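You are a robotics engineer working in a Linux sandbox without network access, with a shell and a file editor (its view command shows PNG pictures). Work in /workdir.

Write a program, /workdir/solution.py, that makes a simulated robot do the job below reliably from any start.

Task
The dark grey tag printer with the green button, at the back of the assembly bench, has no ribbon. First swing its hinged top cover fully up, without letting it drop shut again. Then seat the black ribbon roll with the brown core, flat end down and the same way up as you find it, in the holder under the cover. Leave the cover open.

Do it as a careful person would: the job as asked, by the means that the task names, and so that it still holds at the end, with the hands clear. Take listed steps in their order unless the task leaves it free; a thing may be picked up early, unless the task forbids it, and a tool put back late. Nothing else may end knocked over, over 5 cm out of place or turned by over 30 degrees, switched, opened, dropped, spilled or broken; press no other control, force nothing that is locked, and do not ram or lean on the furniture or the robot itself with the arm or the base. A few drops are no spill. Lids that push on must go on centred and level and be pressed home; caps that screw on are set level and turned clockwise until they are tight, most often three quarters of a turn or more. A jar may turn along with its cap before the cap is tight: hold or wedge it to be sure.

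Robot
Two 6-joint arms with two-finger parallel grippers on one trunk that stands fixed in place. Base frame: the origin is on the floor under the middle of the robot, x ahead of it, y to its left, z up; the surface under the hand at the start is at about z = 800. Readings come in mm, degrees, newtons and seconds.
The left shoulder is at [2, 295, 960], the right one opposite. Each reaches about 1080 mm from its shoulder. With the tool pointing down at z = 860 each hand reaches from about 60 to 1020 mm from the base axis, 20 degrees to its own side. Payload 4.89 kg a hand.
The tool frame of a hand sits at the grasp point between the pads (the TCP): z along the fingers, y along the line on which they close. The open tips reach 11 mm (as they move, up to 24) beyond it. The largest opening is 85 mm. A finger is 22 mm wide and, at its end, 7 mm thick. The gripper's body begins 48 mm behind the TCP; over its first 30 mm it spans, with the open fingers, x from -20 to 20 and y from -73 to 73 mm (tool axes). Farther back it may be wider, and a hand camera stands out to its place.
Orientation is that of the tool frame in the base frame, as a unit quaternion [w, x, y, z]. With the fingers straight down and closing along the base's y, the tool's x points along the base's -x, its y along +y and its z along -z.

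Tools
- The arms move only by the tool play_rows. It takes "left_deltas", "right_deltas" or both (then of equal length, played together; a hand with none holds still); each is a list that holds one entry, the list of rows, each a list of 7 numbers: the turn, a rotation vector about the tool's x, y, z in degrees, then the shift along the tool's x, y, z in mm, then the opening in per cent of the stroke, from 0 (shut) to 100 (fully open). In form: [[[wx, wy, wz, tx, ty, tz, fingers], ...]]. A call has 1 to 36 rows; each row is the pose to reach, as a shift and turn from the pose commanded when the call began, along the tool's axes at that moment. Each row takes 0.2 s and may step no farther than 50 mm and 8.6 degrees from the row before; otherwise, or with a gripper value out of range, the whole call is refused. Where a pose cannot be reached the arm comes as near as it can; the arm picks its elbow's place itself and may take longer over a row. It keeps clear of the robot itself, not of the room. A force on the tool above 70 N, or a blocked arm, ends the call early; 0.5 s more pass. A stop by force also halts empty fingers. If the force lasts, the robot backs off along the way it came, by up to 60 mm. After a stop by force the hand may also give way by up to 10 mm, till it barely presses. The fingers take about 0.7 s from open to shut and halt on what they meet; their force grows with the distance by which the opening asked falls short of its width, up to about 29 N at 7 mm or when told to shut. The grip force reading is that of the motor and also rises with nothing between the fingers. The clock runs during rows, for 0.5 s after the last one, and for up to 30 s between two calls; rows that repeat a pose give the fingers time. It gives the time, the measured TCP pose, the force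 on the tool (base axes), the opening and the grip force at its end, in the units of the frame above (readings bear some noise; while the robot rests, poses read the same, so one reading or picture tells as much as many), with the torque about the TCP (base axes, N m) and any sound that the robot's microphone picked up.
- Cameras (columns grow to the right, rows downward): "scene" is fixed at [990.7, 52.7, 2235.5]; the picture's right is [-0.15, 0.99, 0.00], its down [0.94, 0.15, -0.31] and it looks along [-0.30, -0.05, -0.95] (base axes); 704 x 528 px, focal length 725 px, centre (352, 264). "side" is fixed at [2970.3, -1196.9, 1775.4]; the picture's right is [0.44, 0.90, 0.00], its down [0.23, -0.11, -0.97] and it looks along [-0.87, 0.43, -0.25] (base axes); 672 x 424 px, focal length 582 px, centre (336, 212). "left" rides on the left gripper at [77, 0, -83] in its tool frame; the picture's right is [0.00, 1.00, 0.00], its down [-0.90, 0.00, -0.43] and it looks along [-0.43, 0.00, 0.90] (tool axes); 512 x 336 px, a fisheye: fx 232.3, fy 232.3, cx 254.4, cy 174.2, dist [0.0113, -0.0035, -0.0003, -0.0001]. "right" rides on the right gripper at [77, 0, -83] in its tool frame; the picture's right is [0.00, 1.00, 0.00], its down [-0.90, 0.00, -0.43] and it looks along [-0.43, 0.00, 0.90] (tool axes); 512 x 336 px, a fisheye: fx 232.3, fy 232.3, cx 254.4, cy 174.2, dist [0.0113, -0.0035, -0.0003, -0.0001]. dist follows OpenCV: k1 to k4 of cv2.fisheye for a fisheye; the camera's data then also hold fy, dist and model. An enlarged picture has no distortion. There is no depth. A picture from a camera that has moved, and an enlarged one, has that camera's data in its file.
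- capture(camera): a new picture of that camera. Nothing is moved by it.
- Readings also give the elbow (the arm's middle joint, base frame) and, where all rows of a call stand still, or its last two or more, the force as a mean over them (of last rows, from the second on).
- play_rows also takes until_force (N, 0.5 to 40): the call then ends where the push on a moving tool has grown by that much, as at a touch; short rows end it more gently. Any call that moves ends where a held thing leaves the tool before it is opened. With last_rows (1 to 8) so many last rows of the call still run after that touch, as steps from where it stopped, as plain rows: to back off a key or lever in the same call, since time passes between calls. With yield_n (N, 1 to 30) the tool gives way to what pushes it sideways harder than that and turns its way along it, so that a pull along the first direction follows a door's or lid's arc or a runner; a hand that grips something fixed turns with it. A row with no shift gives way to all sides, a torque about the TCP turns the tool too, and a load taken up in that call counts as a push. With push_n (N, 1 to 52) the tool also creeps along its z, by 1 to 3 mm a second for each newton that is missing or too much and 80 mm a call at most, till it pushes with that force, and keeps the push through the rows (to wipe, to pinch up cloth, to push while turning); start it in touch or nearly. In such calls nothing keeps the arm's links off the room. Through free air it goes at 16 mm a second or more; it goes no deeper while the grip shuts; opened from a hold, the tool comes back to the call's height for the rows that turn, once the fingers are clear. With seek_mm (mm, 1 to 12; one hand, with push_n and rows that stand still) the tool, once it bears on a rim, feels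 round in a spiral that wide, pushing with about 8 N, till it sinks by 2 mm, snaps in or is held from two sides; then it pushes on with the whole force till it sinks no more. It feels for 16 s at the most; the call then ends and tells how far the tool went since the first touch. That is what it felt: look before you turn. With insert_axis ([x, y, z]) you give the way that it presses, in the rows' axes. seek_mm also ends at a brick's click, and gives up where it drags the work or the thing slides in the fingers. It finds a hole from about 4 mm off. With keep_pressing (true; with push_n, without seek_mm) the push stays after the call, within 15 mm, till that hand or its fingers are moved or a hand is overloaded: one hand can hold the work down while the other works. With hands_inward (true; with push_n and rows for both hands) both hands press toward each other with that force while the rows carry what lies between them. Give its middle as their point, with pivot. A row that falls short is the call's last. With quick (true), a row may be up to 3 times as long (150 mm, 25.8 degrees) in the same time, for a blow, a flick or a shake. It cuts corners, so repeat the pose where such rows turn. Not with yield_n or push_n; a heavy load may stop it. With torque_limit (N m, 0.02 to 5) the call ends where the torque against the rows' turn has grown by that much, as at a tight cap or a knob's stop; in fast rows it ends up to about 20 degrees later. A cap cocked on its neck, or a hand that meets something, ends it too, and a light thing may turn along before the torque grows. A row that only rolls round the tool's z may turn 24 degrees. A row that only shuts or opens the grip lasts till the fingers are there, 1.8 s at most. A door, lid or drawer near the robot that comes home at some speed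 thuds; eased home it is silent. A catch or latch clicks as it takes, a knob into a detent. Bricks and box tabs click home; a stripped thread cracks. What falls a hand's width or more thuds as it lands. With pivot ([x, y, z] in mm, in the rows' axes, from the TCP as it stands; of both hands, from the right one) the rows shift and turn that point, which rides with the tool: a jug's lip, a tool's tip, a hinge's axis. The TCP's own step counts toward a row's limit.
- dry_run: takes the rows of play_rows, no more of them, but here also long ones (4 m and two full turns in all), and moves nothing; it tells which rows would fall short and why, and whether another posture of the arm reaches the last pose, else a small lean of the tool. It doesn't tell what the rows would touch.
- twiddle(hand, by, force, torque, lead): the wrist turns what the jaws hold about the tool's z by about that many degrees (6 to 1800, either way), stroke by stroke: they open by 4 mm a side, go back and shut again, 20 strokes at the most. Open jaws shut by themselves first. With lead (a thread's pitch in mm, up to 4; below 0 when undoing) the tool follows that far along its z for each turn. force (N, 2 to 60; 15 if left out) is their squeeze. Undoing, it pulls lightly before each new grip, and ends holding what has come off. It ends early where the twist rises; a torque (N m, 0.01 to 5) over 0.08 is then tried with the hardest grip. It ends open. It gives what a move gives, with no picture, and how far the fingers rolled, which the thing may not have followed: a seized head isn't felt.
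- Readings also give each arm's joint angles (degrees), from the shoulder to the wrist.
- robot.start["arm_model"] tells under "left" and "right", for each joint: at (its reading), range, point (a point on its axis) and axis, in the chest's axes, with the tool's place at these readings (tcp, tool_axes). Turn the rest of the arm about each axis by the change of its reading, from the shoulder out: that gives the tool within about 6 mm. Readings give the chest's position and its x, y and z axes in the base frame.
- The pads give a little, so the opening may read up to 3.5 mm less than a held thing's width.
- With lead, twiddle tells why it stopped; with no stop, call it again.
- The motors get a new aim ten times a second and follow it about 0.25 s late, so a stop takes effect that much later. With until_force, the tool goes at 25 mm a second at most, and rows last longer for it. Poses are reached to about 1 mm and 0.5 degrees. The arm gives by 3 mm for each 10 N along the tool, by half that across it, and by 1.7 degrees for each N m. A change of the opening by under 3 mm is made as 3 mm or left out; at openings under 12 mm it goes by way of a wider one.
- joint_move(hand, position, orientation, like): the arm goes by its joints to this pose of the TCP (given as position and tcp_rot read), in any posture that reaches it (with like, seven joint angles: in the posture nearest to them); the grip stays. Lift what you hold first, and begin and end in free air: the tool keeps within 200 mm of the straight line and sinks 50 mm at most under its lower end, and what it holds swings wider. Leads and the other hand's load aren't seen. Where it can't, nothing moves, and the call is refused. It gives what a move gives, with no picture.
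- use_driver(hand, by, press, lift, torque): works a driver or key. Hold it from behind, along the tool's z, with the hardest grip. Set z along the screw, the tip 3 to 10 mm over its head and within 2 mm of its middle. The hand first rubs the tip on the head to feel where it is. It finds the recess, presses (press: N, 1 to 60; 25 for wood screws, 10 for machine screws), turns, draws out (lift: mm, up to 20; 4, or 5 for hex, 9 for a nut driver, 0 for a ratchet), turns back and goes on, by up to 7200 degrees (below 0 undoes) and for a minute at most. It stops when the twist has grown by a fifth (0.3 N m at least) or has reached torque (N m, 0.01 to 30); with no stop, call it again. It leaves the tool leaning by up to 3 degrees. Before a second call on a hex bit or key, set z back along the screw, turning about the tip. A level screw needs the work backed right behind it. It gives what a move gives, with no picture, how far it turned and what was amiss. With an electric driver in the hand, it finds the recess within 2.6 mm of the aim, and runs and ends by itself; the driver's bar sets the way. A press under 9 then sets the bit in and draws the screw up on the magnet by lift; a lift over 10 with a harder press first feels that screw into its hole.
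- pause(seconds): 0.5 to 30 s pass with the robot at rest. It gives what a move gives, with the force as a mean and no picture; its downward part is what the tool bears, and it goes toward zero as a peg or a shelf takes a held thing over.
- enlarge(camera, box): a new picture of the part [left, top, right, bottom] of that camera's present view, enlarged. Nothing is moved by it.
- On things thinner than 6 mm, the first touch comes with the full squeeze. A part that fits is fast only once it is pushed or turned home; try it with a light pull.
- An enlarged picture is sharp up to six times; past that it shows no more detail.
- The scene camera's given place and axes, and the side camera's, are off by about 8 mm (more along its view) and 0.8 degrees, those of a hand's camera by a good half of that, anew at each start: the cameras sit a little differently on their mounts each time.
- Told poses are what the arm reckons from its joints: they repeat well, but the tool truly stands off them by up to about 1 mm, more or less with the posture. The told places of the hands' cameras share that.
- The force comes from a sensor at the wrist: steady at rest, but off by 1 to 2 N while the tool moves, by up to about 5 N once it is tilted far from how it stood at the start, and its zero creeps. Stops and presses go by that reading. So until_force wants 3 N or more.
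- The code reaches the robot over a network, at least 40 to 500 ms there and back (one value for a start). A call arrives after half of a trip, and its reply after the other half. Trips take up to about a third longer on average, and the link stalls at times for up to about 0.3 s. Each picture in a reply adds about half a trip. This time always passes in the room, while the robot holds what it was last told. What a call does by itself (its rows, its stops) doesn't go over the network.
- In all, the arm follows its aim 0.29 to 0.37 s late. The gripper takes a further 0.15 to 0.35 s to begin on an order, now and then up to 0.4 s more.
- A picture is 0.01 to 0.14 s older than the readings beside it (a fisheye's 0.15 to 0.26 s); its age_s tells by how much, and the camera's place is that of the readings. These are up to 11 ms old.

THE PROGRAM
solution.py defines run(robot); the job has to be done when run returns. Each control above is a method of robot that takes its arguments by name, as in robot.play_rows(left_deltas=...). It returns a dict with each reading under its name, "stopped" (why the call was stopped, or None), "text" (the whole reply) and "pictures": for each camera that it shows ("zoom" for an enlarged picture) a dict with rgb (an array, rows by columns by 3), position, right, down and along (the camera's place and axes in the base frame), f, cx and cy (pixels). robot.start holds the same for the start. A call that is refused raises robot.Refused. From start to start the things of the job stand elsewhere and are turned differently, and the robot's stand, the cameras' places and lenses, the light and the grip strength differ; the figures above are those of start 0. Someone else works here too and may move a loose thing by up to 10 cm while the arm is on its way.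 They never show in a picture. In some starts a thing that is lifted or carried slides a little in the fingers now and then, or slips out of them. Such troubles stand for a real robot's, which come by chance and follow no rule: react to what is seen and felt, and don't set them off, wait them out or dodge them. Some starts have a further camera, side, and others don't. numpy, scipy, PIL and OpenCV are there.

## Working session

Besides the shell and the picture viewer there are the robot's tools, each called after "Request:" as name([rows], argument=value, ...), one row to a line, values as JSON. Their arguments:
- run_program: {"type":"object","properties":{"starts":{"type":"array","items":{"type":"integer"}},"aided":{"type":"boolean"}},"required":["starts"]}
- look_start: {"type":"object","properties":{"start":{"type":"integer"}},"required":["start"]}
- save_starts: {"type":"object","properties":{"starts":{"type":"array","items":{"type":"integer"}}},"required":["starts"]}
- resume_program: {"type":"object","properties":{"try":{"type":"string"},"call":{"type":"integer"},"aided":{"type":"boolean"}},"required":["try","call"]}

Start 0 reads:
time: 0.0
left_position: [365.3, 130.1, 1293.6]
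left_tcp_rot: [0.001, 0.0, 1.0, -0.001]
left_contact_force: [0.0, 0.0, 0.0]
left_wrist_torque: [0.0, 0.0, 0.0]
left_finger_gap: 85.1
left_gripper_force: 0.1
left_joint angles: [24.9, -8.3, 0.0, 75.0, 66.8, 90.0, 24.9]
left_elbow: [1.0, 439.9, 1380.9]
right_position: [508.2, -235.2, 1222.9]
right_tcp_rot: [0.0, 0.001, 1.0, -0.001]
right_contact_force: [0.0, 0.0, 0.0]
right_wrist_torque: [0.0, 0.0, 0.0]
right_finger_gap: 85.1
right_gripper_force: 0.2
right_joint angles: [6.4, -2.4, 0.0, 80.6, 78.2, 90.1, 6.5]
right_elbow: [41.9, -415.0, 1384.9]
chest position: [0.1, 0.1, 960.1]
chest axes: [[1.0, -0.0002, 0.0], [0.0002, 1.0, 0.0], [0.0, 0.0, 1.0]]
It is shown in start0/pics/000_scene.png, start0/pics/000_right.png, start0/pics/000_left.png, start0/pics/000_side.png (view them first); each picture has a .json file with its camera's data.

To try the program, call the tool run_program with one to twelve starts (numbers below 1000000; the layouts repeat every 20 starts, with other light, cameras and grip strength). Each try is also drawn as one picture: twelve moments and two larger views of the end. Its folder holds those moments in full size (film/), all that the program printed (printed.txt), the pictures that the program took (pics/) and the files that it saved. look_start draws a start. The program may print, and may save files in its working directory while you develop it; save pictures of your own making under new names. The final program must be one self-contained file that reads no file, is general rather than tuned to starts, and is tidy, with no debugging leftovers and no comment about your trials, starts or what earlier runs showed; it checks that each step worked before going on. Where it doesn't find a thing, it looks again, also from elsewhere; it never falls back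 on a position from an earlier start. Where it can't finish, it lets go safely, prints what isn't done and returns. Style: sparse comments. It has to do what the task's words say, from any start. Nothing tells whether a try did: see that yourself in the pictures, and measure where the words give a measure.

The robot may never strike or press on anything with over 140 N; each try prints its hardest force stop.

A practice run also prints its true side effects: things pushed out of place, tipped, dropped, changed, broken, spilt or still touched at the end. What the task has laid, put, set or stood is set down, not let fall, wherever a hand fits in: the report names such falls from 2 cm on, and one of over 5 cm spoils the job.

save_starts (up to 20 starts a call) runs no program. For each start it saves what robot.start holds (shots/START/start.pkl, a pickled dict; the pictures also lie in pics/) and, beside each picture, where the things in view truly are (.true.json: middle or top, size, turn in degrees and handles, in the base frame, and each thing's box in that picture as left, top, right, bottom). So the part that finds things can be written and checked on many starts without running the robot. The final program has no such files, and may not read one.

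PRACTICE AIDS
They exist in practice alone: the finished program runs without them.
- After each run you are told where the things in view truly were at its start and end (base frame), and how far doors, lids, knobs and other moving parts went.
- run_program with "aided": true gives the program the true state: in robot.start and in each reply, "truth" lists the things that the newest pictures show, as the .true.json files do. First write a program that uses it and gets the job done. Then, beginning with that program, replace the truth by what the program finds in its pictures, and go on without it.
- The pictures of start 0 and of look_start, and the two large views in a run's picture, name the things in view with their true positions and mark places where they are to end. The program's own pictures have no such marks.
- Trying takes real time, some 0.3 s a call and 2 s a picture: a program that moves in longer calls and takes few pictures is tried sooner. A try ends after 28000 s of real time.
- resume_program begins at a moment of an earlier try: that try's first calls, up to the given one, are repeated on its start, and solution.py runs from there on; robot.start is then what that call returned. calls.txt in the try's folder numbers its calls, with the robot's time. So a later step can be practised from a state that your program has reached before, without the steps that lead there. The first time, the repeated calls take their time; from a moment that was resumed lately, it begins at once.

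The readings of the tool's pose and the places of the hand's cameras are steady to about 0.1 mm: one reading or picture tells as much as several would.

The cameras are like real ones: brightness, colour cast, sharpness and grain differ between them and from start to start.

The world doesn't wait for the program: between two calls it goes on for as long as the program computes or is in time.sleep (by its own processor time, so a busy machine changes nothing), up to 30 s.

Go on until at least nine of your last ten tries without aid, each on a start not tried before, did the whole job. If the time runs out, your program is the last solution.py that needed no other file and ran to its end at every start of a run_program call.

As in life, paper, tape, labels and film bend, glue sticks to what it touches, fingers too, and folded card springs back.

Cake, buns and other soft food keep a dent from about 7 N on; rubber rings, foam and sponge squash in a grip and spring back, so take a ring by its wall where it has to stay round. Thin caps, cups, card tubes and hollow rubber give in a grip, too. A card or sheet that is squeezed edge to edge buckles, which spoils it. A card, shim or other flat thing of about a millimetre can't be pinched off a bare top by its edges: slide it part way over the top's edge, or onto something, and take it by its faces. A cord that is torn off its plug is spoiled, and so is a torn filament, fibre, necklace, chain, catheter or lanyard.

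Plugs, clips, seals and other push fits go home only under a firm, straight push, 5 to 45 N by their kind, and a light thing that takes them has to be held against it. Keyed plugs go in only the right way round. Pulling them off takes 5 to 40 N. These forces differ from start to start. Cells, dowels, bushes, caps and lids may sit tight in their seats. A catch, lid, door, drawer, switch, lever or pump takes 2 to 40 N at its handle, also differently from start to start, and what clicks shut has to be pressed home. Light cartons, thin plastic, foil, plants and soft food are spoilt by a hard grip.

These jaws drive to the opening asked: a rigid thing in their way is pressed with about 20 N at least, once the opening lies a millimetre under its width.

```bash
cd /workdir; ls -laR . | head -50; cat start0/pics/*.json; nproc; python3 -c "import cv2, scipy, numpy; print(cv2.__version__, scipy.__version__, numpy.__version__)"
```

```text
.:
total 16
drwxr-xr-x  4 agent agent 4096 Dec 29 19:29 .
drwxr-xr-x 22 root  root  4096 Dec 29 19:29 ..
drwxr-xr-x  2 agent agent 4096 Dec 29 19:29 pics
drwxr-xr-x  3 agent agent 4096 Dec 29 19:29 start0

./pics:
total 8
drwxr-xr-x 2 agent agent 4096 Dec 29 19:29 .
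drwxr-xr-x 4 agent agent 4096 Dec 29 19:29 ..

./start0:
total 12
drwxr-xr-x 3 agent agent 4096 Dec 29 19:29 .
drwxr-xr-x 4 agent agent 4096 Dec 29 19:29 ..
drwxr-xr-x 2 agent agent 4096 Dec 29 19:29 pics

./start0/pics:
total 1456
drwxr-xr-x 2 agent agent   4096 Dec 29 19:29 .
drwxr-xr-x 3 agent agent   4096 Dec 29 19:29 ..
-rw-r--r-- 1 agent agent    270 Jan  1  1970 000_left.json
-rw-r--r-- 1 agent agent 239963 Jan  1  1970 000_left.png
-rw-r--r-- 1 agent agent    268 Jan  1  1970 000_right.json
-rw-r--r-- 1 agent agent 266236 Jan  1  1970 000_right.png
-rw-r--r-- 1 agent agent    193 Jan  1  1970 000_scene.json
-rw-r--r-- 1 agent agent 509892 Jan  1  1970 000_scene.png
-rw-r--r-- 1 agent agent    198 Jan  1  1970 000_side.json
-rw-r--r-- 1 agent agent 444229 Jan  1  1970 000_side.png
{"position": [288.8, 130.3, 1377.7], "right": [-0.0011, 1.0, -0.0024], "down": [0.9019, 0.002, 0.4319], "along": [0.4319, -0.0017, -0.9019], "f": 232.3, "cx": 254.4, "cy": 174.2, "fy": 232.3, "dist": [0.0113, -0.0035, -0.0003, -0.0001], "model": "fisheye", "age_s": 0.2}{"position": [432.3, -234.6, 1305.9], "right": [0.0009, 1.0, -0.002], "down": [0.9024, -0.0, 0.431], "along": [0.431, -0.0023, -0.9024], "f": 232.3, "cx": 254.4, "cy": 174.2, "fy": 232.3, "dist": [0.0113, -0.0035, -0.0003, -0.0001], "model": "fisheye", "age_s": 0.239}{"position": [990.7, 52.7, 2235.5], "right": [-0.1546, 0.988, 0.0], "down": [0.9409, 0.1472, -0.3051], "along": [-0.3015, -0.0472, -0.9523], "f": 725.3, "cx": 352.0, "cy": 264.0, "age_s": 0.07}{"position": [2970.3, -1196.9, 1775.4], "right": [0.4417, 0.8972, 0.0], "down": [0.2254, -0.1109, -0.9679], "along": [-0.8684, 0.4275, -0.2512], "f": 582.5, "cx": 336.0, "cy": 212.0, "age_s": 0.111}2
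4.12.0 1.16.1 2.3.5
```

View /workdir/start0/pics/000_scene.png

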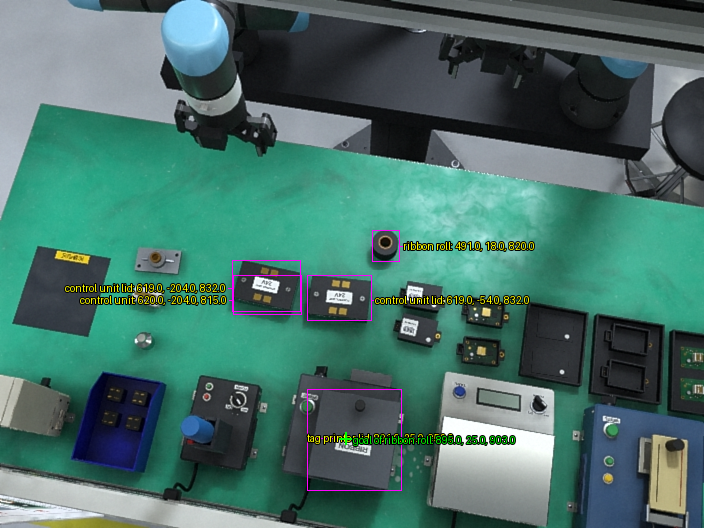

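View /workdir/start0/pics/000_right.png

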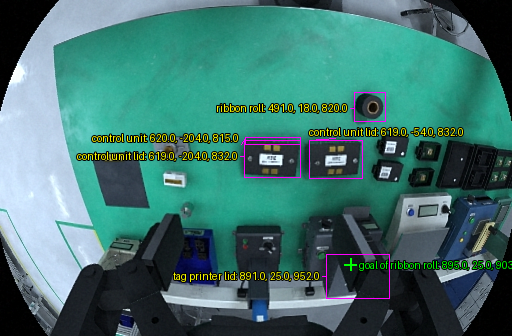

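View /workdir/start0/pics/000_left.png

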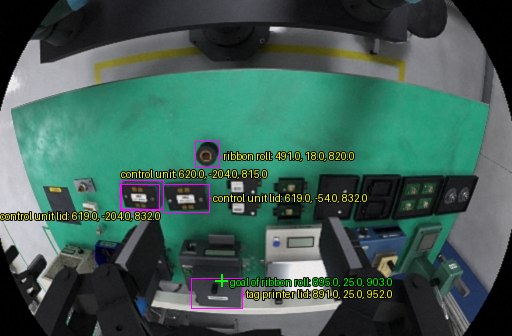

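View /workdir/start0/pics/000_side.png

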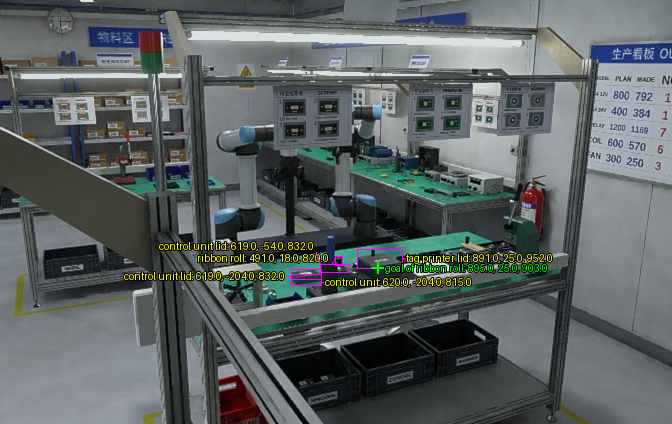

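Request:
save_starts(starts=[0,1,2,3,4,5,6,7,8,9,10,11,12,13,14,15,16,17,18,19])

```text
shots/0: start.pkl, pics/000_scene.true.json, pics/000_right.true.json, pics/000_left.true.json, pics/000_side.true.json
shots/1: start.pkl, pics/000_scene.true.json, pics/000_right.true.json, pics/000_left.true.json, pics/000_side.true.json
shots/2: start.pkl, pics/000_scene.true.json, pics/000_right.true.json, pics/000_left.true.json, pics/000_side.true.json
shots/3: start.pkl, pics/000_scene.true.json, pics/000_right.true.json, pics/000_left.true.json, pics/000_side.true.json
shots/4: start.pkl, pics/000_scene.true.json, pics/000_right.true.json, pics/000_left.true.json, pics/000_side.true.json
shots/5: start.pkl, pics/000_scene.true.json, pics/000_right.true.json, pics/000_left.true.json, pics/000_side.true.json
shots/6: start.pkl, pics/000_scene.true.json, pics/000_right.true.json, pics/000_left.true.json, pics/000_side.true.json
shots/7: start.pkl, pics/000_scene.true.json, pics/000_right.true.json, pics/000_left.true.json, pics/000_side.true.json
shots/8: start.pkl, pics/000_scene.true.json, pics/000_right.true.json, pics/000_left.true.json, pics/000_side.true.json
shots/9: start.pkl, pics/000_scene.true.json, pics/000_right.true.json, pics/000_left.true.json, pics/000_side.true.json
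shots/10: start.pkl, pics/000_scene.true.json, pics/000_right.true.json, pics/000_left.true.json, pics/000_side.true.json
shots/11: start.pkl, pics/000_scene.true.json, pics/000_right.true.json, pics/000_left.true.json, pics/000_side.true.json
shots/12: start.pkl, pics/000_scene.true.json, pics/000_right.true.json, pics/000_left.true.json, pics/000_side.true.json
shots/13: start.pkl, pics/000_scene.true.json, pics/000_right.true.json, pics/000_left.true.json, pics/000_side.true.json
shots/14: start.pkl, pics/000_scene.true.json, pics/000_right.true.json, pics/000_left.true.json, pics/000_side.true.json
shots/15: start.pkl, pics/000_scene.true.json, pics/000_right.true.json, pics/000_left.true.json, pics/000_side.true.json
shots/16: start.pkl, pics/000_scene.true.json, pics/000_right.true.json, pics/000_left.true.json, pics/000_side.true.json
shots/17: start.pkl, pics/000_scene.true.json, pics/000_right.true.json, pics/000_left.true.json, pics/000_side.true.json
shots/18: start.pkl, pics/000_scene.true.json, pics/000_right.true.json, pics/000_left.true.json, pics/000_side.true.json
shots/19: start.pkl, pics/000_scene.true.json, pics/000_right.true.json, pics/000_left.true.json, pics/000_side.true.json
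```

```bash
cd /workdir; ls -R shots/0; cat shots/0/pics/000_scene.true.json; echo; python3 -c "
import pickle
s=pickle.load(open('shots/0/start.pkl','rb'))
for k,v in s.items():
    if k=='pictures':
        for c,p in v.items(): print(c,{a:(b if a!='rgb' else b.shape) for a,b in p.items()})
    else: print(k,':',v)
"
```

```text
shots/0:
pics
start.pkl

shots/0/pics:
000_left.json
000_left.png
000_left.true.json
000_right.json
000_right.png
000_right.true.json
000_scene.json
000_scene.png
000_scene.true.json
000_side.json
000_side.png
000_side.true.json
{"time_s": 0.0, "things": [{"name": "tag printer lid", "centre": [891.0, 25.0, 952.0], "handles": [[840.0, 25.0, 972.0]], "moves": "turns", "axis": [0.0, 1.0, 0.0], "pivot": [970.0, 25.0, 954.0], "now": -0.0, "shut_open": [0.0, 100.0], "box": [307, 389, 401, 490]}, {"name": "ribbon roll", "centre": [491.0, 18.0, 820.0], "size": [54.0, 54.0, 40.0], "yaw": -69.0, "tilt": 0, "foot_top_z": [800.0, 840.0], "box": [372, 230, 399, 261]}, {"name": "tag printer ribbon seat", "top": [895.0, 25.0, 903.0], "size": [60.0, 60.0], "yaw": -90.0}, {"name": "control unit lid", "centre": [619.0, -204.0, 832.0], "handles": [[580.0, -202.0, 832.0]], "moves": "turns", "axis": [0.05, 1.0, 0.0], "pivot": [660.0, -206.0, 831.0], "now": -0.0, "shut_open": [0.0, 110.0], "box": [232, 260, 300, 311]}, {"name": "control unit", "centre": [620.0, -204.0, 815.0], "size": [120.0, 80.0, 30.0], "yaw": -93.0, "tilt": 0, "foot_top_z": [800.0, 830.0], "box": [233, 275, 301, 314]}, {"name": "control unit lid", "centre": [619.0, -54.0, 832.0], "handles": [[580.0, -57.0, 832.0]], "moves": "turns", "axis": [-0.07, 1.0, 0.0], "pivot": [660.0, -51.0, 831.0], "now": -0.0, "shut_open": [0.0, 110.0], "box": [307, 275, 371, 320]}]}
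stopped : None
text : time: 0.0
left_position: [365.3, 130.1, 1293.6]
left_tcp_rot: [0.001, 0.0, 1.0, -0.001]
left_contact_force: [0.0, 0.0, 0.0]
left_wrist_torque: [0.0, 0.0, 0.0]
left_finger_gap: 85.1
left_gripper_force: 0.1
left_joint angles: [24.9, -8.3, 0.0, 75.0, 66.8, 90.0, 24.9]
left_elbow: [1.0, 439.9, 1380.9]
right_position: [508.2, -235.2, 1222.9]
right_tcp_rot: [0.0, 0.001, 1.0, -0.001]
right_contact_force: [0.0, 0.0, 0.0]
right_wrist_torque: [0.0, 0.0, 0.0]
right_finger_gap: 85.1
right_gripper_force: 0.2
right_joint angles: [6.4, -2.4, 0.0, 80.6, 78.2, 90.1, 6.5]
right_elbow: [41.9, -415.0, 1384.9]
chest position: [0.1, 0.1, 960.1]
chest axes: [[1.0, -0.0002, 0.0], [0.0002, 1.0, 0.0], [0.0, 0.0, 1.0]]
time : 0.0
left_position : [365.3, 130.1, 1293.6]
left_tcp_rot : [0.001, 0.0, 1.0, -0.001]
left_contact_force : [0.0, 0.0, 0.0]
left_wrist_torque : [0.0, 0.0, 0.0]
left_finger_gap : 85.1
left_gripper_force : 0.1
left_joint angles : [24.9, -8.3, 0.0, 75.0, 66.8, 90.0, 24.9]
left_elbow : [1.0, 439.9, 1380.9]
right_position : [508.2, -235.2, 1222.9]
right_tcp_rot : [0.0, 0.001, 1.0, -0.001]
right_contact_force : [0.0, 0.0, 0.0]
right_wrist_torque : [0.0, 0.0, 0.0]
right_finger_gap : 85.1
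right_gripper_force : 0.2
right_joint angles : [6.4, -2.4, 0.0, 80.6, 78.2, 90.1, 6.5]
right_elbow : [41.9, -415.0, 1384.9]
chest position : [0.1, 0.1, 960.1]
chest axes : [[1.0, -0.0002, 0.0], [0.0002, 1.0, 0.0], [0.0, 0.0, 1.0]]
scene {'position': array([ 990.7,   52.7, 2235.5]), 'right': array([-0.1546,  0.988 ,  0.    ]), 'down': array([ 0.9409,  0.1472, -0.3051]), 'along': array([-0.3015, -0.0472, -0.9523]), 'f': 725.3, 'cx': 352.0, 'cy': 264.0, 'age_s': 0.07, 'rgb': (528, 704, 3)}
right {'position': array([ 432.3, -234.6, 1305.9]), 'right': array([ 9.e-04,  1.e+00, -2.e-03]), 'down': array([ 0.9024, -0.    ,  0.431 ]), 'along': array([ 0.431 , -0.0023, -0.9024]), 'f': 232.3, 'cx': 254.4, 'cy': 174.2, 'fy': 232.3, 'dist': array([ 0.0113, -0.0035, -0.0003, -0.0001]), 'model': 'fisheye', 'age_s': 0.239, 'rgb': (336, 512, 3)}
left {'position': array([ 288.8,  130.3, 1377.7]), 'right': array([-0.0011,  1.    , -0.0024]), 'down': array([0.9019, 0.002 , 0.4319]), 'along': array([ 0.4319, -0.0017, -0.9019]), 'f': 232.3, 'cx': 254.4, 'cy': 174.2, 'fy': 232.3, 'dist': array([ 0.0113, -0.0035, -0.0003, -0.0001]), 'model': 'fisheye', 'age_s': 0.2, 'rgb': (336, 512, 3)}
side {'position': array([ 2970.3, -1196.9,  1775.4]), 'right': array([0.4417, 0.8972, 0.    ]), 'down': array([ 0.2254, -0.1109, -0.9679]), 'along': array([-0.8684,  0.4275, -0.2512]), 'f': 582.5, 'cx': 336.0, 'cy': 212.0, 'age_s': 0.111, 'rgb': (424, 672, 3)}
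arm_model : {'left': {'at': [24.91, -8.34, 0.0, 75.04, 66.83, 89.97, 24.94], 'range': [[-170.0, 170.0], [-95.0, 112.0], [0.0, 0.0], [2.0, 164.0], [-66.0, 273.0], [-170.0, 170.0], [-175.0, 175.0]], 'point': [[60.0, 420.0, 0.0], [1.9, 294.8, 0.0], [1.9, 294.8, 0.0], [1.1, 439.6, 420.5], [327.7, 288.0, 575.5], [274.2, 172.8, 575.5], [365.0, 130.5, 475.8]], 'axis': [[0.0, 0.0, -1.0], [0.4212, 0.9069, 0.0], [0.0, 0.0, 0.0], [0.4212, 0.9069, 0.0], [-0.4212, -0.9069, 0.0], [0.9069, -0.4212, 0.0023], [-0.0019, 0.0014, 1.0]], 'slides': [False, False, False, False, False, False, False], 'tcp': [365.3, 130.3, 333.7], 'tool_axes': [[-1.0, -0.0004, -0.0019], [-0.0004, 1.0, -0.0014], [0.0019, -0.0014, -1.0]]}, 'right': {'at': [6.38, -2.39, 0.0, 80.58, 78.23, 90.06, 6.48], 'range': [[-170.0, 170.0], [-95.0, 112.0], [0.0, 0.0], [2.0, 164.0], [-66.0, 273.0], [-170.0, 170.0], [-175.0, 175.0]], 'point': [[60.0, -420.0, 0.0], [44.7, -282.9, 0.0], [44.7, -282.9, 0.0], [41.6, -415.0, 424.6], [423.0, -372.3, 504.9], [408.8, -246.1, 504.9], [508.3, -235.1, 404.9]], 'axis': [[0.0, 0.0, 1.0], [-0.1112, 0.9938, 0.0], [0.0, 0.0, 0.0], [-0.1112, 0.9938, 0.0], [0.1112, -0.9938, 0.0], [-0.9938, -0.1112, -0.0007], [0.0008, -0.0009, -1.0]], 'slides': [False, False, False, False, False, False, False], 'tcp': [508.4, -235.2, 262.9], 'tool_axes': [[-1.0, 0.0017, -0.0008], [0.0017, 1.0, -0.0009], [0.0008, -0.0009, -1.0]]}}
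```

```bash
cd /workdir; python3 -c "
import pickle,json,glob
import numpy as np
for i in range(20):
    s=pickle.load(open(f'shots/{i}/start.pkl','rb'))
    T={}
    for f in glob.glob(f'shots/{i}/pics/*.true.json'):
        for t in json.load(open(f))['things']:
            T[t['name']]=t
    print(i, list(s['pictures']), s['pictures']['scene']['position'], s['pictures']['scene']['f'], s['left_position'], s['right_position'], s['chest position'])
    for n,t in T.items():
        if 'printer' in n or 'ribbon' in n: print('    ',{k:v for k,v in t.items() if k not in('box','moves')})
    print('    others',[n for n in T if not('printer' in n or 'ribbon' in n)])
"
python3 -c "
import cv2,numpy as np
for k in range(5):
    ims=[cv2.imread(f'/workdir/shots/{i}/pics/000_scene.png') for i in range(4*k,4*k+4)]
    ims=[cv2.resize(i,(704,528)) for i in ims]
    cv2.imwrite(f'/tmp/m{k}.png',np.vstack([np.hstack(ims[:2]),np.hstack(ims[2:])]))
"
```

```text
0 ['scene', 'right', 'left', 'side'] [ 990.7   52.7 2235.5] 725.3 [365.3, 130.1, 1293.6] [508.2, -235.2, 1222.9] [0.1, 0.1, 960.1]
     {'name': 'tag printer lid', 'centre': [891.0, 25.0, 952.0], 'handles': [[840.0, 25.0, 972.0]], 'axis': [0.0, 1.0, 0.0], 'pivot': [970.0, 25.0, 954.0], 'now': -0.0, 'shut_open': [0.0, 100.0]}
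     {'name': 'ribbon roll', 'centre': [491.0, 18.0, 820.0], 'size': [54.0, 54.0, 40.0], 'yaw': -69.0, 'tilt': 0, 'foot_top_z': [800.0, 840.0]}
     {'name': 'tag printer ribbon seat', 'top': [895.0, 25.0, 903.0], 'size': [60.0, 60.0], 'yaw': -90.0}
    others ['control unit lid', 'control unit']
1 ['scene', 'right', 'left', 'side'] [ 501.8  176.7 1980.4] 564.3 [455.6, 132.3, 1236.5] [439.2, -177.9, 1252.9] [0.0, 0.1, 959.9]
     {'name': 'tag printer lid', 'centre': [891.0, -25.0, 952.0], 'handles': [[840.0, -25.0, 972.0]], 'axis': [0.0, 1.0, 0.0], 'pivot': [970.0, -25.0, 954.0], 'now': -0.0, 'shut_open': [0.0, 100.0]}
     {'name': 'ribbon roll', 'centre': [364.0, -121.0, 820.0], 'size': [54.0, 54.0, 40.0], 'yaw': 107.0, 'tilt': 0, 'foot_top_z': [800.0, 840.0]}
    others ['control unit screw', 'control unit lid', 'loaded housing', 'circuit board', 'sensor']
2 ['scene', 'right', 'left', 'side'] [ 264.5   54.8 1951.2] 421.3 [462.9, 315.8, 1254.9] [372.6, -108.5, 1243.8] [0.2, 0.1, 959.8]
     {'name': 'tag printer lid', 'centre': [891.0, 75.0, 952.0], 'handles': [[840.0, 75.0, 972.0]], 'axis': [0.0, 1.0, 0.0], 'pivot': [970.0, 75.0, 954.0], 'now': -0.0, 'shut_open': [0.0, 100.0]}
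     {'name': 'ribbon roll', 'centre': [383.0, 192.0, 820.0], 'size': [54.0, 54.0, 40.0], 'yaw': -112.0, 'tilt': 0, 'foot_top_z': [800.0, 840.0]}
    others []
3 ['scene', 'right', 'left', 'side'] [ 401.9    5.6 2013.7] 527.3 [372.7, 108.4, 1282.7] [414.5, -230.6, 1263.5] [0.1, 0.0, 960.2]
     {'name': 'tag printer lid', 'centre': [891.0, 25.0, 952.0], 'handles': [[840.0, 25.0, 972.0]], 'axis': [0.0, 1.0, 0.0], 'pivot': [970.0, 25.0, 954.0], 'now': -0.0, 'shut_open': [0.0, 100.0]}
     {'name': 'ribbon roll', 'centre': [336.0, -210.0, 820.0], 'size': [54.0, 54.0, 40.0], 'yaw': -55.0, 'tilt': 0, 'foot_top_z': [800.0, 840.0]}
    others []
4 ['scene', 'right', 'left', 'side'] [ 829.9   98.6 1941.2] 457.9 [369.2, 120.3, 1256.5] [419.5, -219.9, 1256.0] [0.0, 0.0, 960.1]
     {'name': 'tag printer lid', 'centre': [891.0, 25.0, 952.0], 'handles': [[840.0, 25.0, 972.0]], 'axis': [0.0, 1.0, 0.0], 'pivot': [970.0, 25.0, 954.0], 'now': -0.0, 'shut_open': [0.0, 100.0]}
     {'name': 'ribbon roll', 'centre': [380.0, -229.0, 820.0], 'size': [54.0, 54.0, 40.0], 'yaw': -169.0, 'tilt': 0, 'foot_top_z': [800.0, 840.0]}
     {'name': 'tag printer ribbon seat', 'top': [895.0, 25.0, 903.0], 'size': [60.0, 60.0], 'yaw': -90.0}
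    others []
5 ['scene', 'right', 'left', 'side'] [ 510.7  157.5 1968.6] 552.6 [367.3, 125.5, 1300.4] [413.0, -231.5, 1278.8] [-0.2, 0.1, 960.0]
     {'name': 'tag printer lid', 'centre': [941.0, 25.0, 952.0], 'handles': [[890.0, 25.0, 972.0]], 'axis': [0.0, 1.0, 0.0], 'pivot': [1020.0, 25.0, 954.0], 'now': -0.0, 'shut_open': [0.0, 100.0]}
     {'name': 'ribbon roll', 'centre': [431.0, -225.0, 820.0], 'size': [54.0, 54.0, 40.0], 'yaw': -39.0, 'tilt': 0, 'foot_top_z': [800.0, 840.0]}
    others []
6 ['scene', 'right', 'left', 'side'] [ 290.4  273.  2292.8] 725.3 [444.1, 166.1, 1228.3] [439.6, -178.5, 1242.9] [-0.1, 0.2, 959.8]
     {'name': 'tag printer lid', 'centre': [841.0, -25.0, 952.0], 'handles': [[790.0, -25.0, 972.0]], 'axis': [0.0, 1.0, 0.0], 'pivot': [920.0, -25.0, 954.0], 'now': -0.0, 'shut_open': [0.0, 100.0]}
     {'name': 'ribbon roll', 'centre': [343.0, -117.0, 820.0], 'size': [54.0, 54.0, 40.0], 'yaw': -1.0, 'tilt': 0, 'foot_top_z': [800.0, 840.0]}
    others ['control unit screw', 'control unit lid', 'loaded housing', 'circuit board', 'cover', 'control unit', 'tray']
7 ['scene', 'right', 'left', 'side'] [ 164.9   96.9 1944.1] 407.2 [443.3, 167.8, 1241.7] [416.6, -225.8, 1281.1] [0.1, 0.2, 960.0]
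     {'name': 'tag printer lid', 'centre': [841.0, -25.0, 952.0], 'handles': [[790.0, -25.0, 972.0]], 'axis': [0.0, 1.0, 0.0], 'pivot': [920.0, -25.0, 954.0], 'now': -0.0, 'shut_open': [0.0, 100.0]}
     {'name': 'ribbon roll', 'centre': [306.0, 81.0, 820.0], 'size': [54.0, 54.0, 40.0], 'yaw': -49.0, 'tilt': 0, 'foot_top_z': [800.0, 840.0]}
    others ['loaded housing', 'circuit board', 'cover']
8 ['scene', 'right', 'left', 'side'] [ 507.7  116.1 1998.1] 579.3 [444.9, 164.0, 1244.4] [366.7, -127.8, 1309.6] [0.2, 0.0, 960.0]
     {'name': 'tag printer lid', 'centre': [941.0, 25.0, 952.0], 'handles': [[890.0, 25.0, 972.0]], 'axis': [0.0, 1.0, 0.0], 'pivot': [1020.0, 25.0, 954.0], 'now': -0.0, 'shut_open': [0.0, 100.0]}
     {'name': 'ribbon roll', 'centre': [407.0, -7.0, 820.0], 'size': [54.0, 54.0, 40.0], 'yaw': 121.0, 'tilt': 0, 'foot_top_z': [800.0, 840.0]}
    others []
9 ['scene', 'right', 'left', 'side'] [ 139.1  -92.8 1922.4] 444.5 [407.3, 242.7, 1266.8] [365.8, -129.7, 1314.9] [0.0, -0.1, 960.1]
     {'name': 'tag printer lid', 'centre': [841.0, 25.0, 952.0], 'handles': [[790.0, 25.0, 972.0]], 'axis': [0.0, 1.0, 0.0], 'pivot': [920.0, 25.0, 954.0], 'now': -0.0, 'shut_open': [0.0, 100.0]}
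     {'name': 'ribbon roll', 'centre': [320.0, 53.0, 820.0], 'size': [54.0, 54.0, 40.0], 'yaw': -28.0, 'tilt': 0, 'foot_top_z': [800.0, 840.0]}
    others []
10 ['scene', 'right', 'left', 'side'] [ 846.2   -3.6 1953.8] 471.3 [506.8, 240.6, 1234.4] [446.5, -160.0, 1241.3] [-0.0, -0.2, 960.1]
     {'name': 'tag printer lid', 'centre': [891.0, 25.0, 952.0], 'handles': [[840.0, 25.0, 972.0]], 'axis': [0.0, 1.0, 0.0], 'pivot': [970.0, 25.0, 954.0], 'now': -0.0, 'shut_open': [0.0, 100.0]}
     {'name': 'ribbon roll', 'centre': [337.0, -178.0, 820.0], 'size': [54.0, 54.0, 40.0], 'yaw': -138.0, 'tilt': 0, 'foot_top_z': [800.0, 840.0]}
     {'name': 'tag printer ribbon seat', 'top': [895.0, 25.0, 903.0], 'size': [60.0, 60.0], 'yaw': -90.0}
    others ['control unit lid', 'loaded housing', 'circuit board', 'cover', 'tray', 'control unit']
11 ['scene', 'right', 'left', 'side'] [ 540.4  222.1 1964.6] 545.0 [357.2, 150.6, 1300.9] [429.2, -201.7, 1262.8] [0.0, -0.1, 960.1]
     {'name': 'tag printer lid', 'centre': [941.0, 25.0, 952.0], 'handles': [[890.0, 25.0, 972.0]], 'axis': [0.0, 1.0, 0.0], 'pivot': [1020.0, 25.0, 954.0], 'now': -0.0, 'shut_open': [0.0, 100.0]}
     {'name': 'ribbon roll', 'centre': [420.0, -207.0, 820.0], 'size': [54.0, 54.0, 40.0], 'yaw': -46.0, 'tilt': 0, 'foot_top_z': [800.0, 840.0]}
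    others []
12 ['scene', 'right', 'left', 'side'] [ 117.9  -33.  1950. ] 389.4 [432.7, 194.4, 1259.7] [492.6, -268.0, 1248.0] [-0.0, -0.1, 959.9]
     {'name': 'tag printer lid', 'centre': [891.0, -25.0, 952.0], 'handles': [[840.0, -25.0, 972.0]], 'axis': [0.0, 1.0, 0.0], 'pivot': [970.0, -25.0, 954.0], 'now': -0.0, 'shut_open': [0.0, 100.0]}
     {'name': 'ribbon roll', 'centre': [302.0, -191.0, 820.0], 'size': [54.0, 54.0, 40.0], 'yaw': 170.0, 'tilt': 0, 'foot_top_z': [800.0, 840.0]}
    others ['control unit lid', 'control unit']
13 ['scene', 'right', 'left', 'side'] [ 875.1   81.6 1924.1] 481.9 [357.5, 151.6, 1318.9] [356.6, -153.1, 1310.2] [0.2, -0.1, 960.1]
     {'name': 'tag printer lid', 'centre': [891.0, 25.0, 952.0], 'handles': [[840.0, 25.0, 972.0]], 'axis': [0.0, 1.0, 0.0], 'pivot': [970.0, 25.0, 954.0], 'now': -0.0, 'shut_open': [0.0, 100.0]}
     {'name': 'ribbon roll', 'centre': [405.0, 209.0, 820.0], 'size': [54.0, 54.0, 40.0], 'yaw': 79.0, 'tilt': 0, 'foot_top_z': [800.0, 840.0]}
     {'name': 'tag printer ribbon seat', 'top': [895.0, 25.0, 903.0], 'size': [60.0, 60.0], 'yaw': -90.0}
    others []
14 ['scene', 'right', 'left', 'side'] [ 409.1  284.1 1972.4] 568.6 [439.0, 179.3, 1259.4] [358.7, -148.4, 1315.1] [-0.0, -0.1, 960.2]
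     {'name': 'tag printer lid', 'centre': [891.0, 25.0, 952.0], 'handles': [[840.0, 25.0, 972.0]], 'axis': [0.0, 1.0, 0.0], 'pivot': [970.0, 25.0, 954.0], 'now': -0.0, 'shut_open': [0.0, 100.0]}
     {'name': 'ribbon roll', 'centre': [330.0, -76.0, 820.0], 'size': [54.0, 54.0, 40.0], 'yaw': -112.0, 'tilt': 0, 'foot_top_z': [800.0, 840.0]}
    others []
15 ['scene', 'right', 'left', 'side'] [ 847.2  134.8 1941.8] 645.5 [514.3, 222.6, 1215.5] [452.5, -142.3, 1213.2] [0.0, -0.1, 959.9]
     {'name': 'tag printer lid', 'centre': [941.0, 25.0, 952.0], 'handles': [[890.0, 25.0, 972.0]], 'axis': [0.0, 1.0, 0.0], 'pivot': [1020.0, 25.0, 954.0], 'now': -0.0, 'shut_open': [0.0, 100.0]}
     {'name': 'ribbon roll', 'centre': [469.0, -57.0, 820.0], 'size': [54.0, 54.0, 40.0], 'yaw': 169.0, 'tilt': 0, 'foot_top_z': [800.0, 840.0]}
     {'name': 'tag printer ribbon seat', 'top': [945.0, 25.0, 903.0], 'size': [60.0, 60.0], 'yaw': -90.0}
    others ['control unit lid', 'loaded housing', 'circuit board', 'cover', 'control unit', 'tray', 'sensor']
16 ['scene', 'right', 'left', 'side'] [ 836.1   10.1 1951.4] 461.5 [365.7, 129.4, 1286.8] [358.3, -149.3, 1316.5] [-0.0, -0.0, 960.1]
     {'name': 'tag printer lid', 'centre': [891.0, 25.0, 952.0], 'handles': [[840.0, 25.0, 972.0]], 'axis': [0.0, 1.0, 0.0], 'pivot': [970.0, 25.0, 954.0], 'now': -0.0, 'shut_open': [0.0, 100.0]}
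     {'name': 'ribbon roll', 'centre': [363.0, 19.0, 820.0], 'size': [54.0, 54.0, 40.0], 'yaw': -28.0, 'tilt': 0, 'foot_top_z': [800.0, 840.0]}
     {'name': 'tag printer ribbon seat', 'top': [895.0, 25.0, 903.0], 'size': [60.0, 60.0], 'yaw': -90.0}
    others []
17 ['scene', 'right', 'left', 'side'] [ 284.9   26.3 1955.2] 469.4 [416.0, 227.6, 1281.3] [347.7, -172.0, 1298.9] [0.0, 0.1, 960.0]
     {'name': 'tag printer lid', 'centre': [891.0, 75.0, 952.0], 'handles': [[840.0, 75.0, 972.0]], 'axis': [0.0, 1.0, 0.0], 'pivot': [970.0, 75.0, 954.0], 'now': -0.0, 'shut_open': [0.0, 100.0]}
     {'name': 'ribbon roll', 'centre': [398.0, -182.0, 820.0], 'size': [54.0, 54.0, 40.0], 'yaw': -82.0, 'tilt': 0, 'foot_top_z': [800.0, 840.0]}
    others []
18 ['scene', 'right', 'left', 'side'] [ 859.3   56.8 1933.5] 477.1 [407.0, 243.5, 1268.2] [454.4, -134.0, 1224.1] [0.1, -0.1, 959.8]
     {'name': 'tag printer lid', 'centre': [891.0, 25.0, 952.0], 'handles': [[840.0, 25.0, 972.0]], 'axis': [0.0, 1.0, 0.0], 'pivot': [970.0, 25.0, 954.0], 'now': -0.0, 'shut_open': [0.0, 100.0]}
     {'name': 'ribbon roll', 'centre': [381.0, 129.0, 820.0], 'size': [54.0, 54.0, 40.0], 'yaw': 37.0, 'tilt': 0, 'foot_top_z': [800.0, 840.0]}
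     {'name': 'tag printer ribbon seat', 'top': [895.0, 25.0, 903.0], 'size': [60.0, 60.0], 'yaw': -90.0}
    others ['control unit screw', 'control unit lid', 'control unit']
19 ['scene', 'right', 'left', 'side'] [ 279.5   47.9 1952.3] 403.5 [502.5, 248.5, 1231.7] [363.9, -134.5, 1305.4] [-0.1, -0.1, 960.0]
     {'name': 'tag printer lid', 'centre': [841.0, 25.0, 952.0], 'handles': [[790.0, 25.0, 972.0]], 'axis': [0.0, 1.0, 0.0], 'pivot': [920.0, 25.0, 954.0], 'now': -0.0, 'shut_open': [0.0, 100.0]}
     {'name': 'ribbon roll', 'centre': [366.0, -158.0, 820.0], 'size': [54.0, 54.0, 40.0], 'yaw': -89.0, 'tilt': 0, 'foot_top_z': [800.0, 840.0]}
    others ['loaded housing', 'circuit board', 'cover', 'tray', 'counting scale tare button', 'counting scale power switch']
```

View /tmp/m0.png

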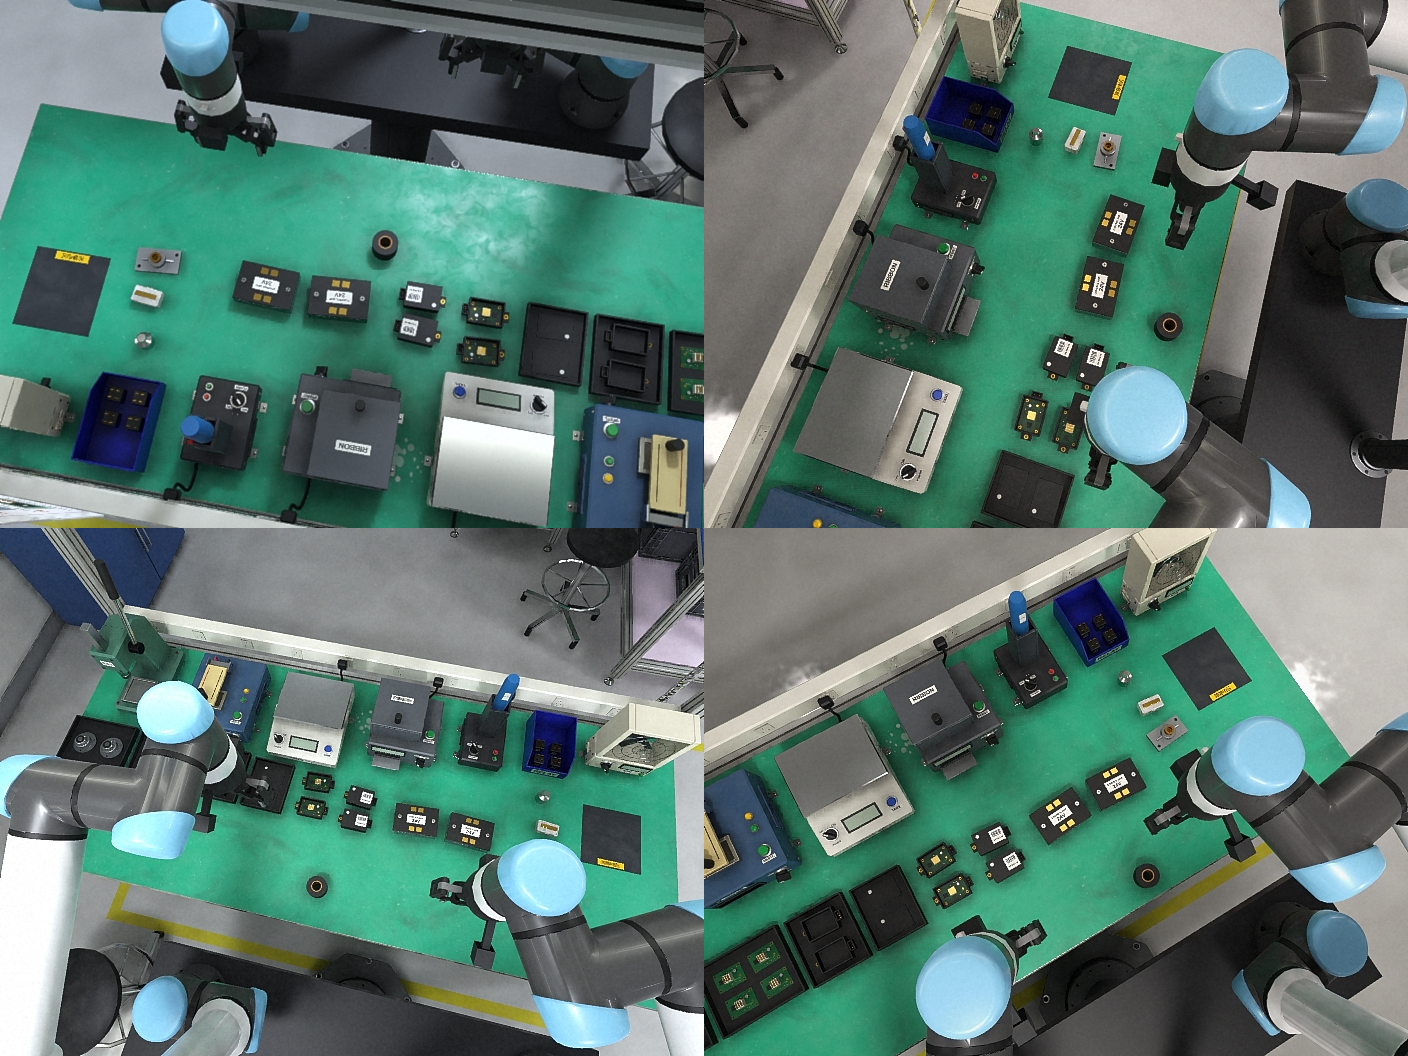

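```bash
cd /workdir; python3 -c "
import cv2,numpy as np
ims=[cv2.resize(cv2.imread(f'/workdir/shots/{i}/pics/000_scene.png'),(440,330),interpolation=cv2.INTER_AREA) for i in range(4,20)]
cv2.imwrite('/tmp/m.png',np.vstack([np.hstack(ims[4*k:4*k+4]) for k in range(4)]))
ims=[cv2.imread(f'/workdir/shots/{i}/pics/000_{c}.png') for i in (1,2,5,6) for c in ('left','right')]
cv2.imwrite('/tmp/m1.png',np.vstack([np.hstack(ims[2*k:2*k+2]) for k in range(4)]))
"
```

```text
(no output)
```

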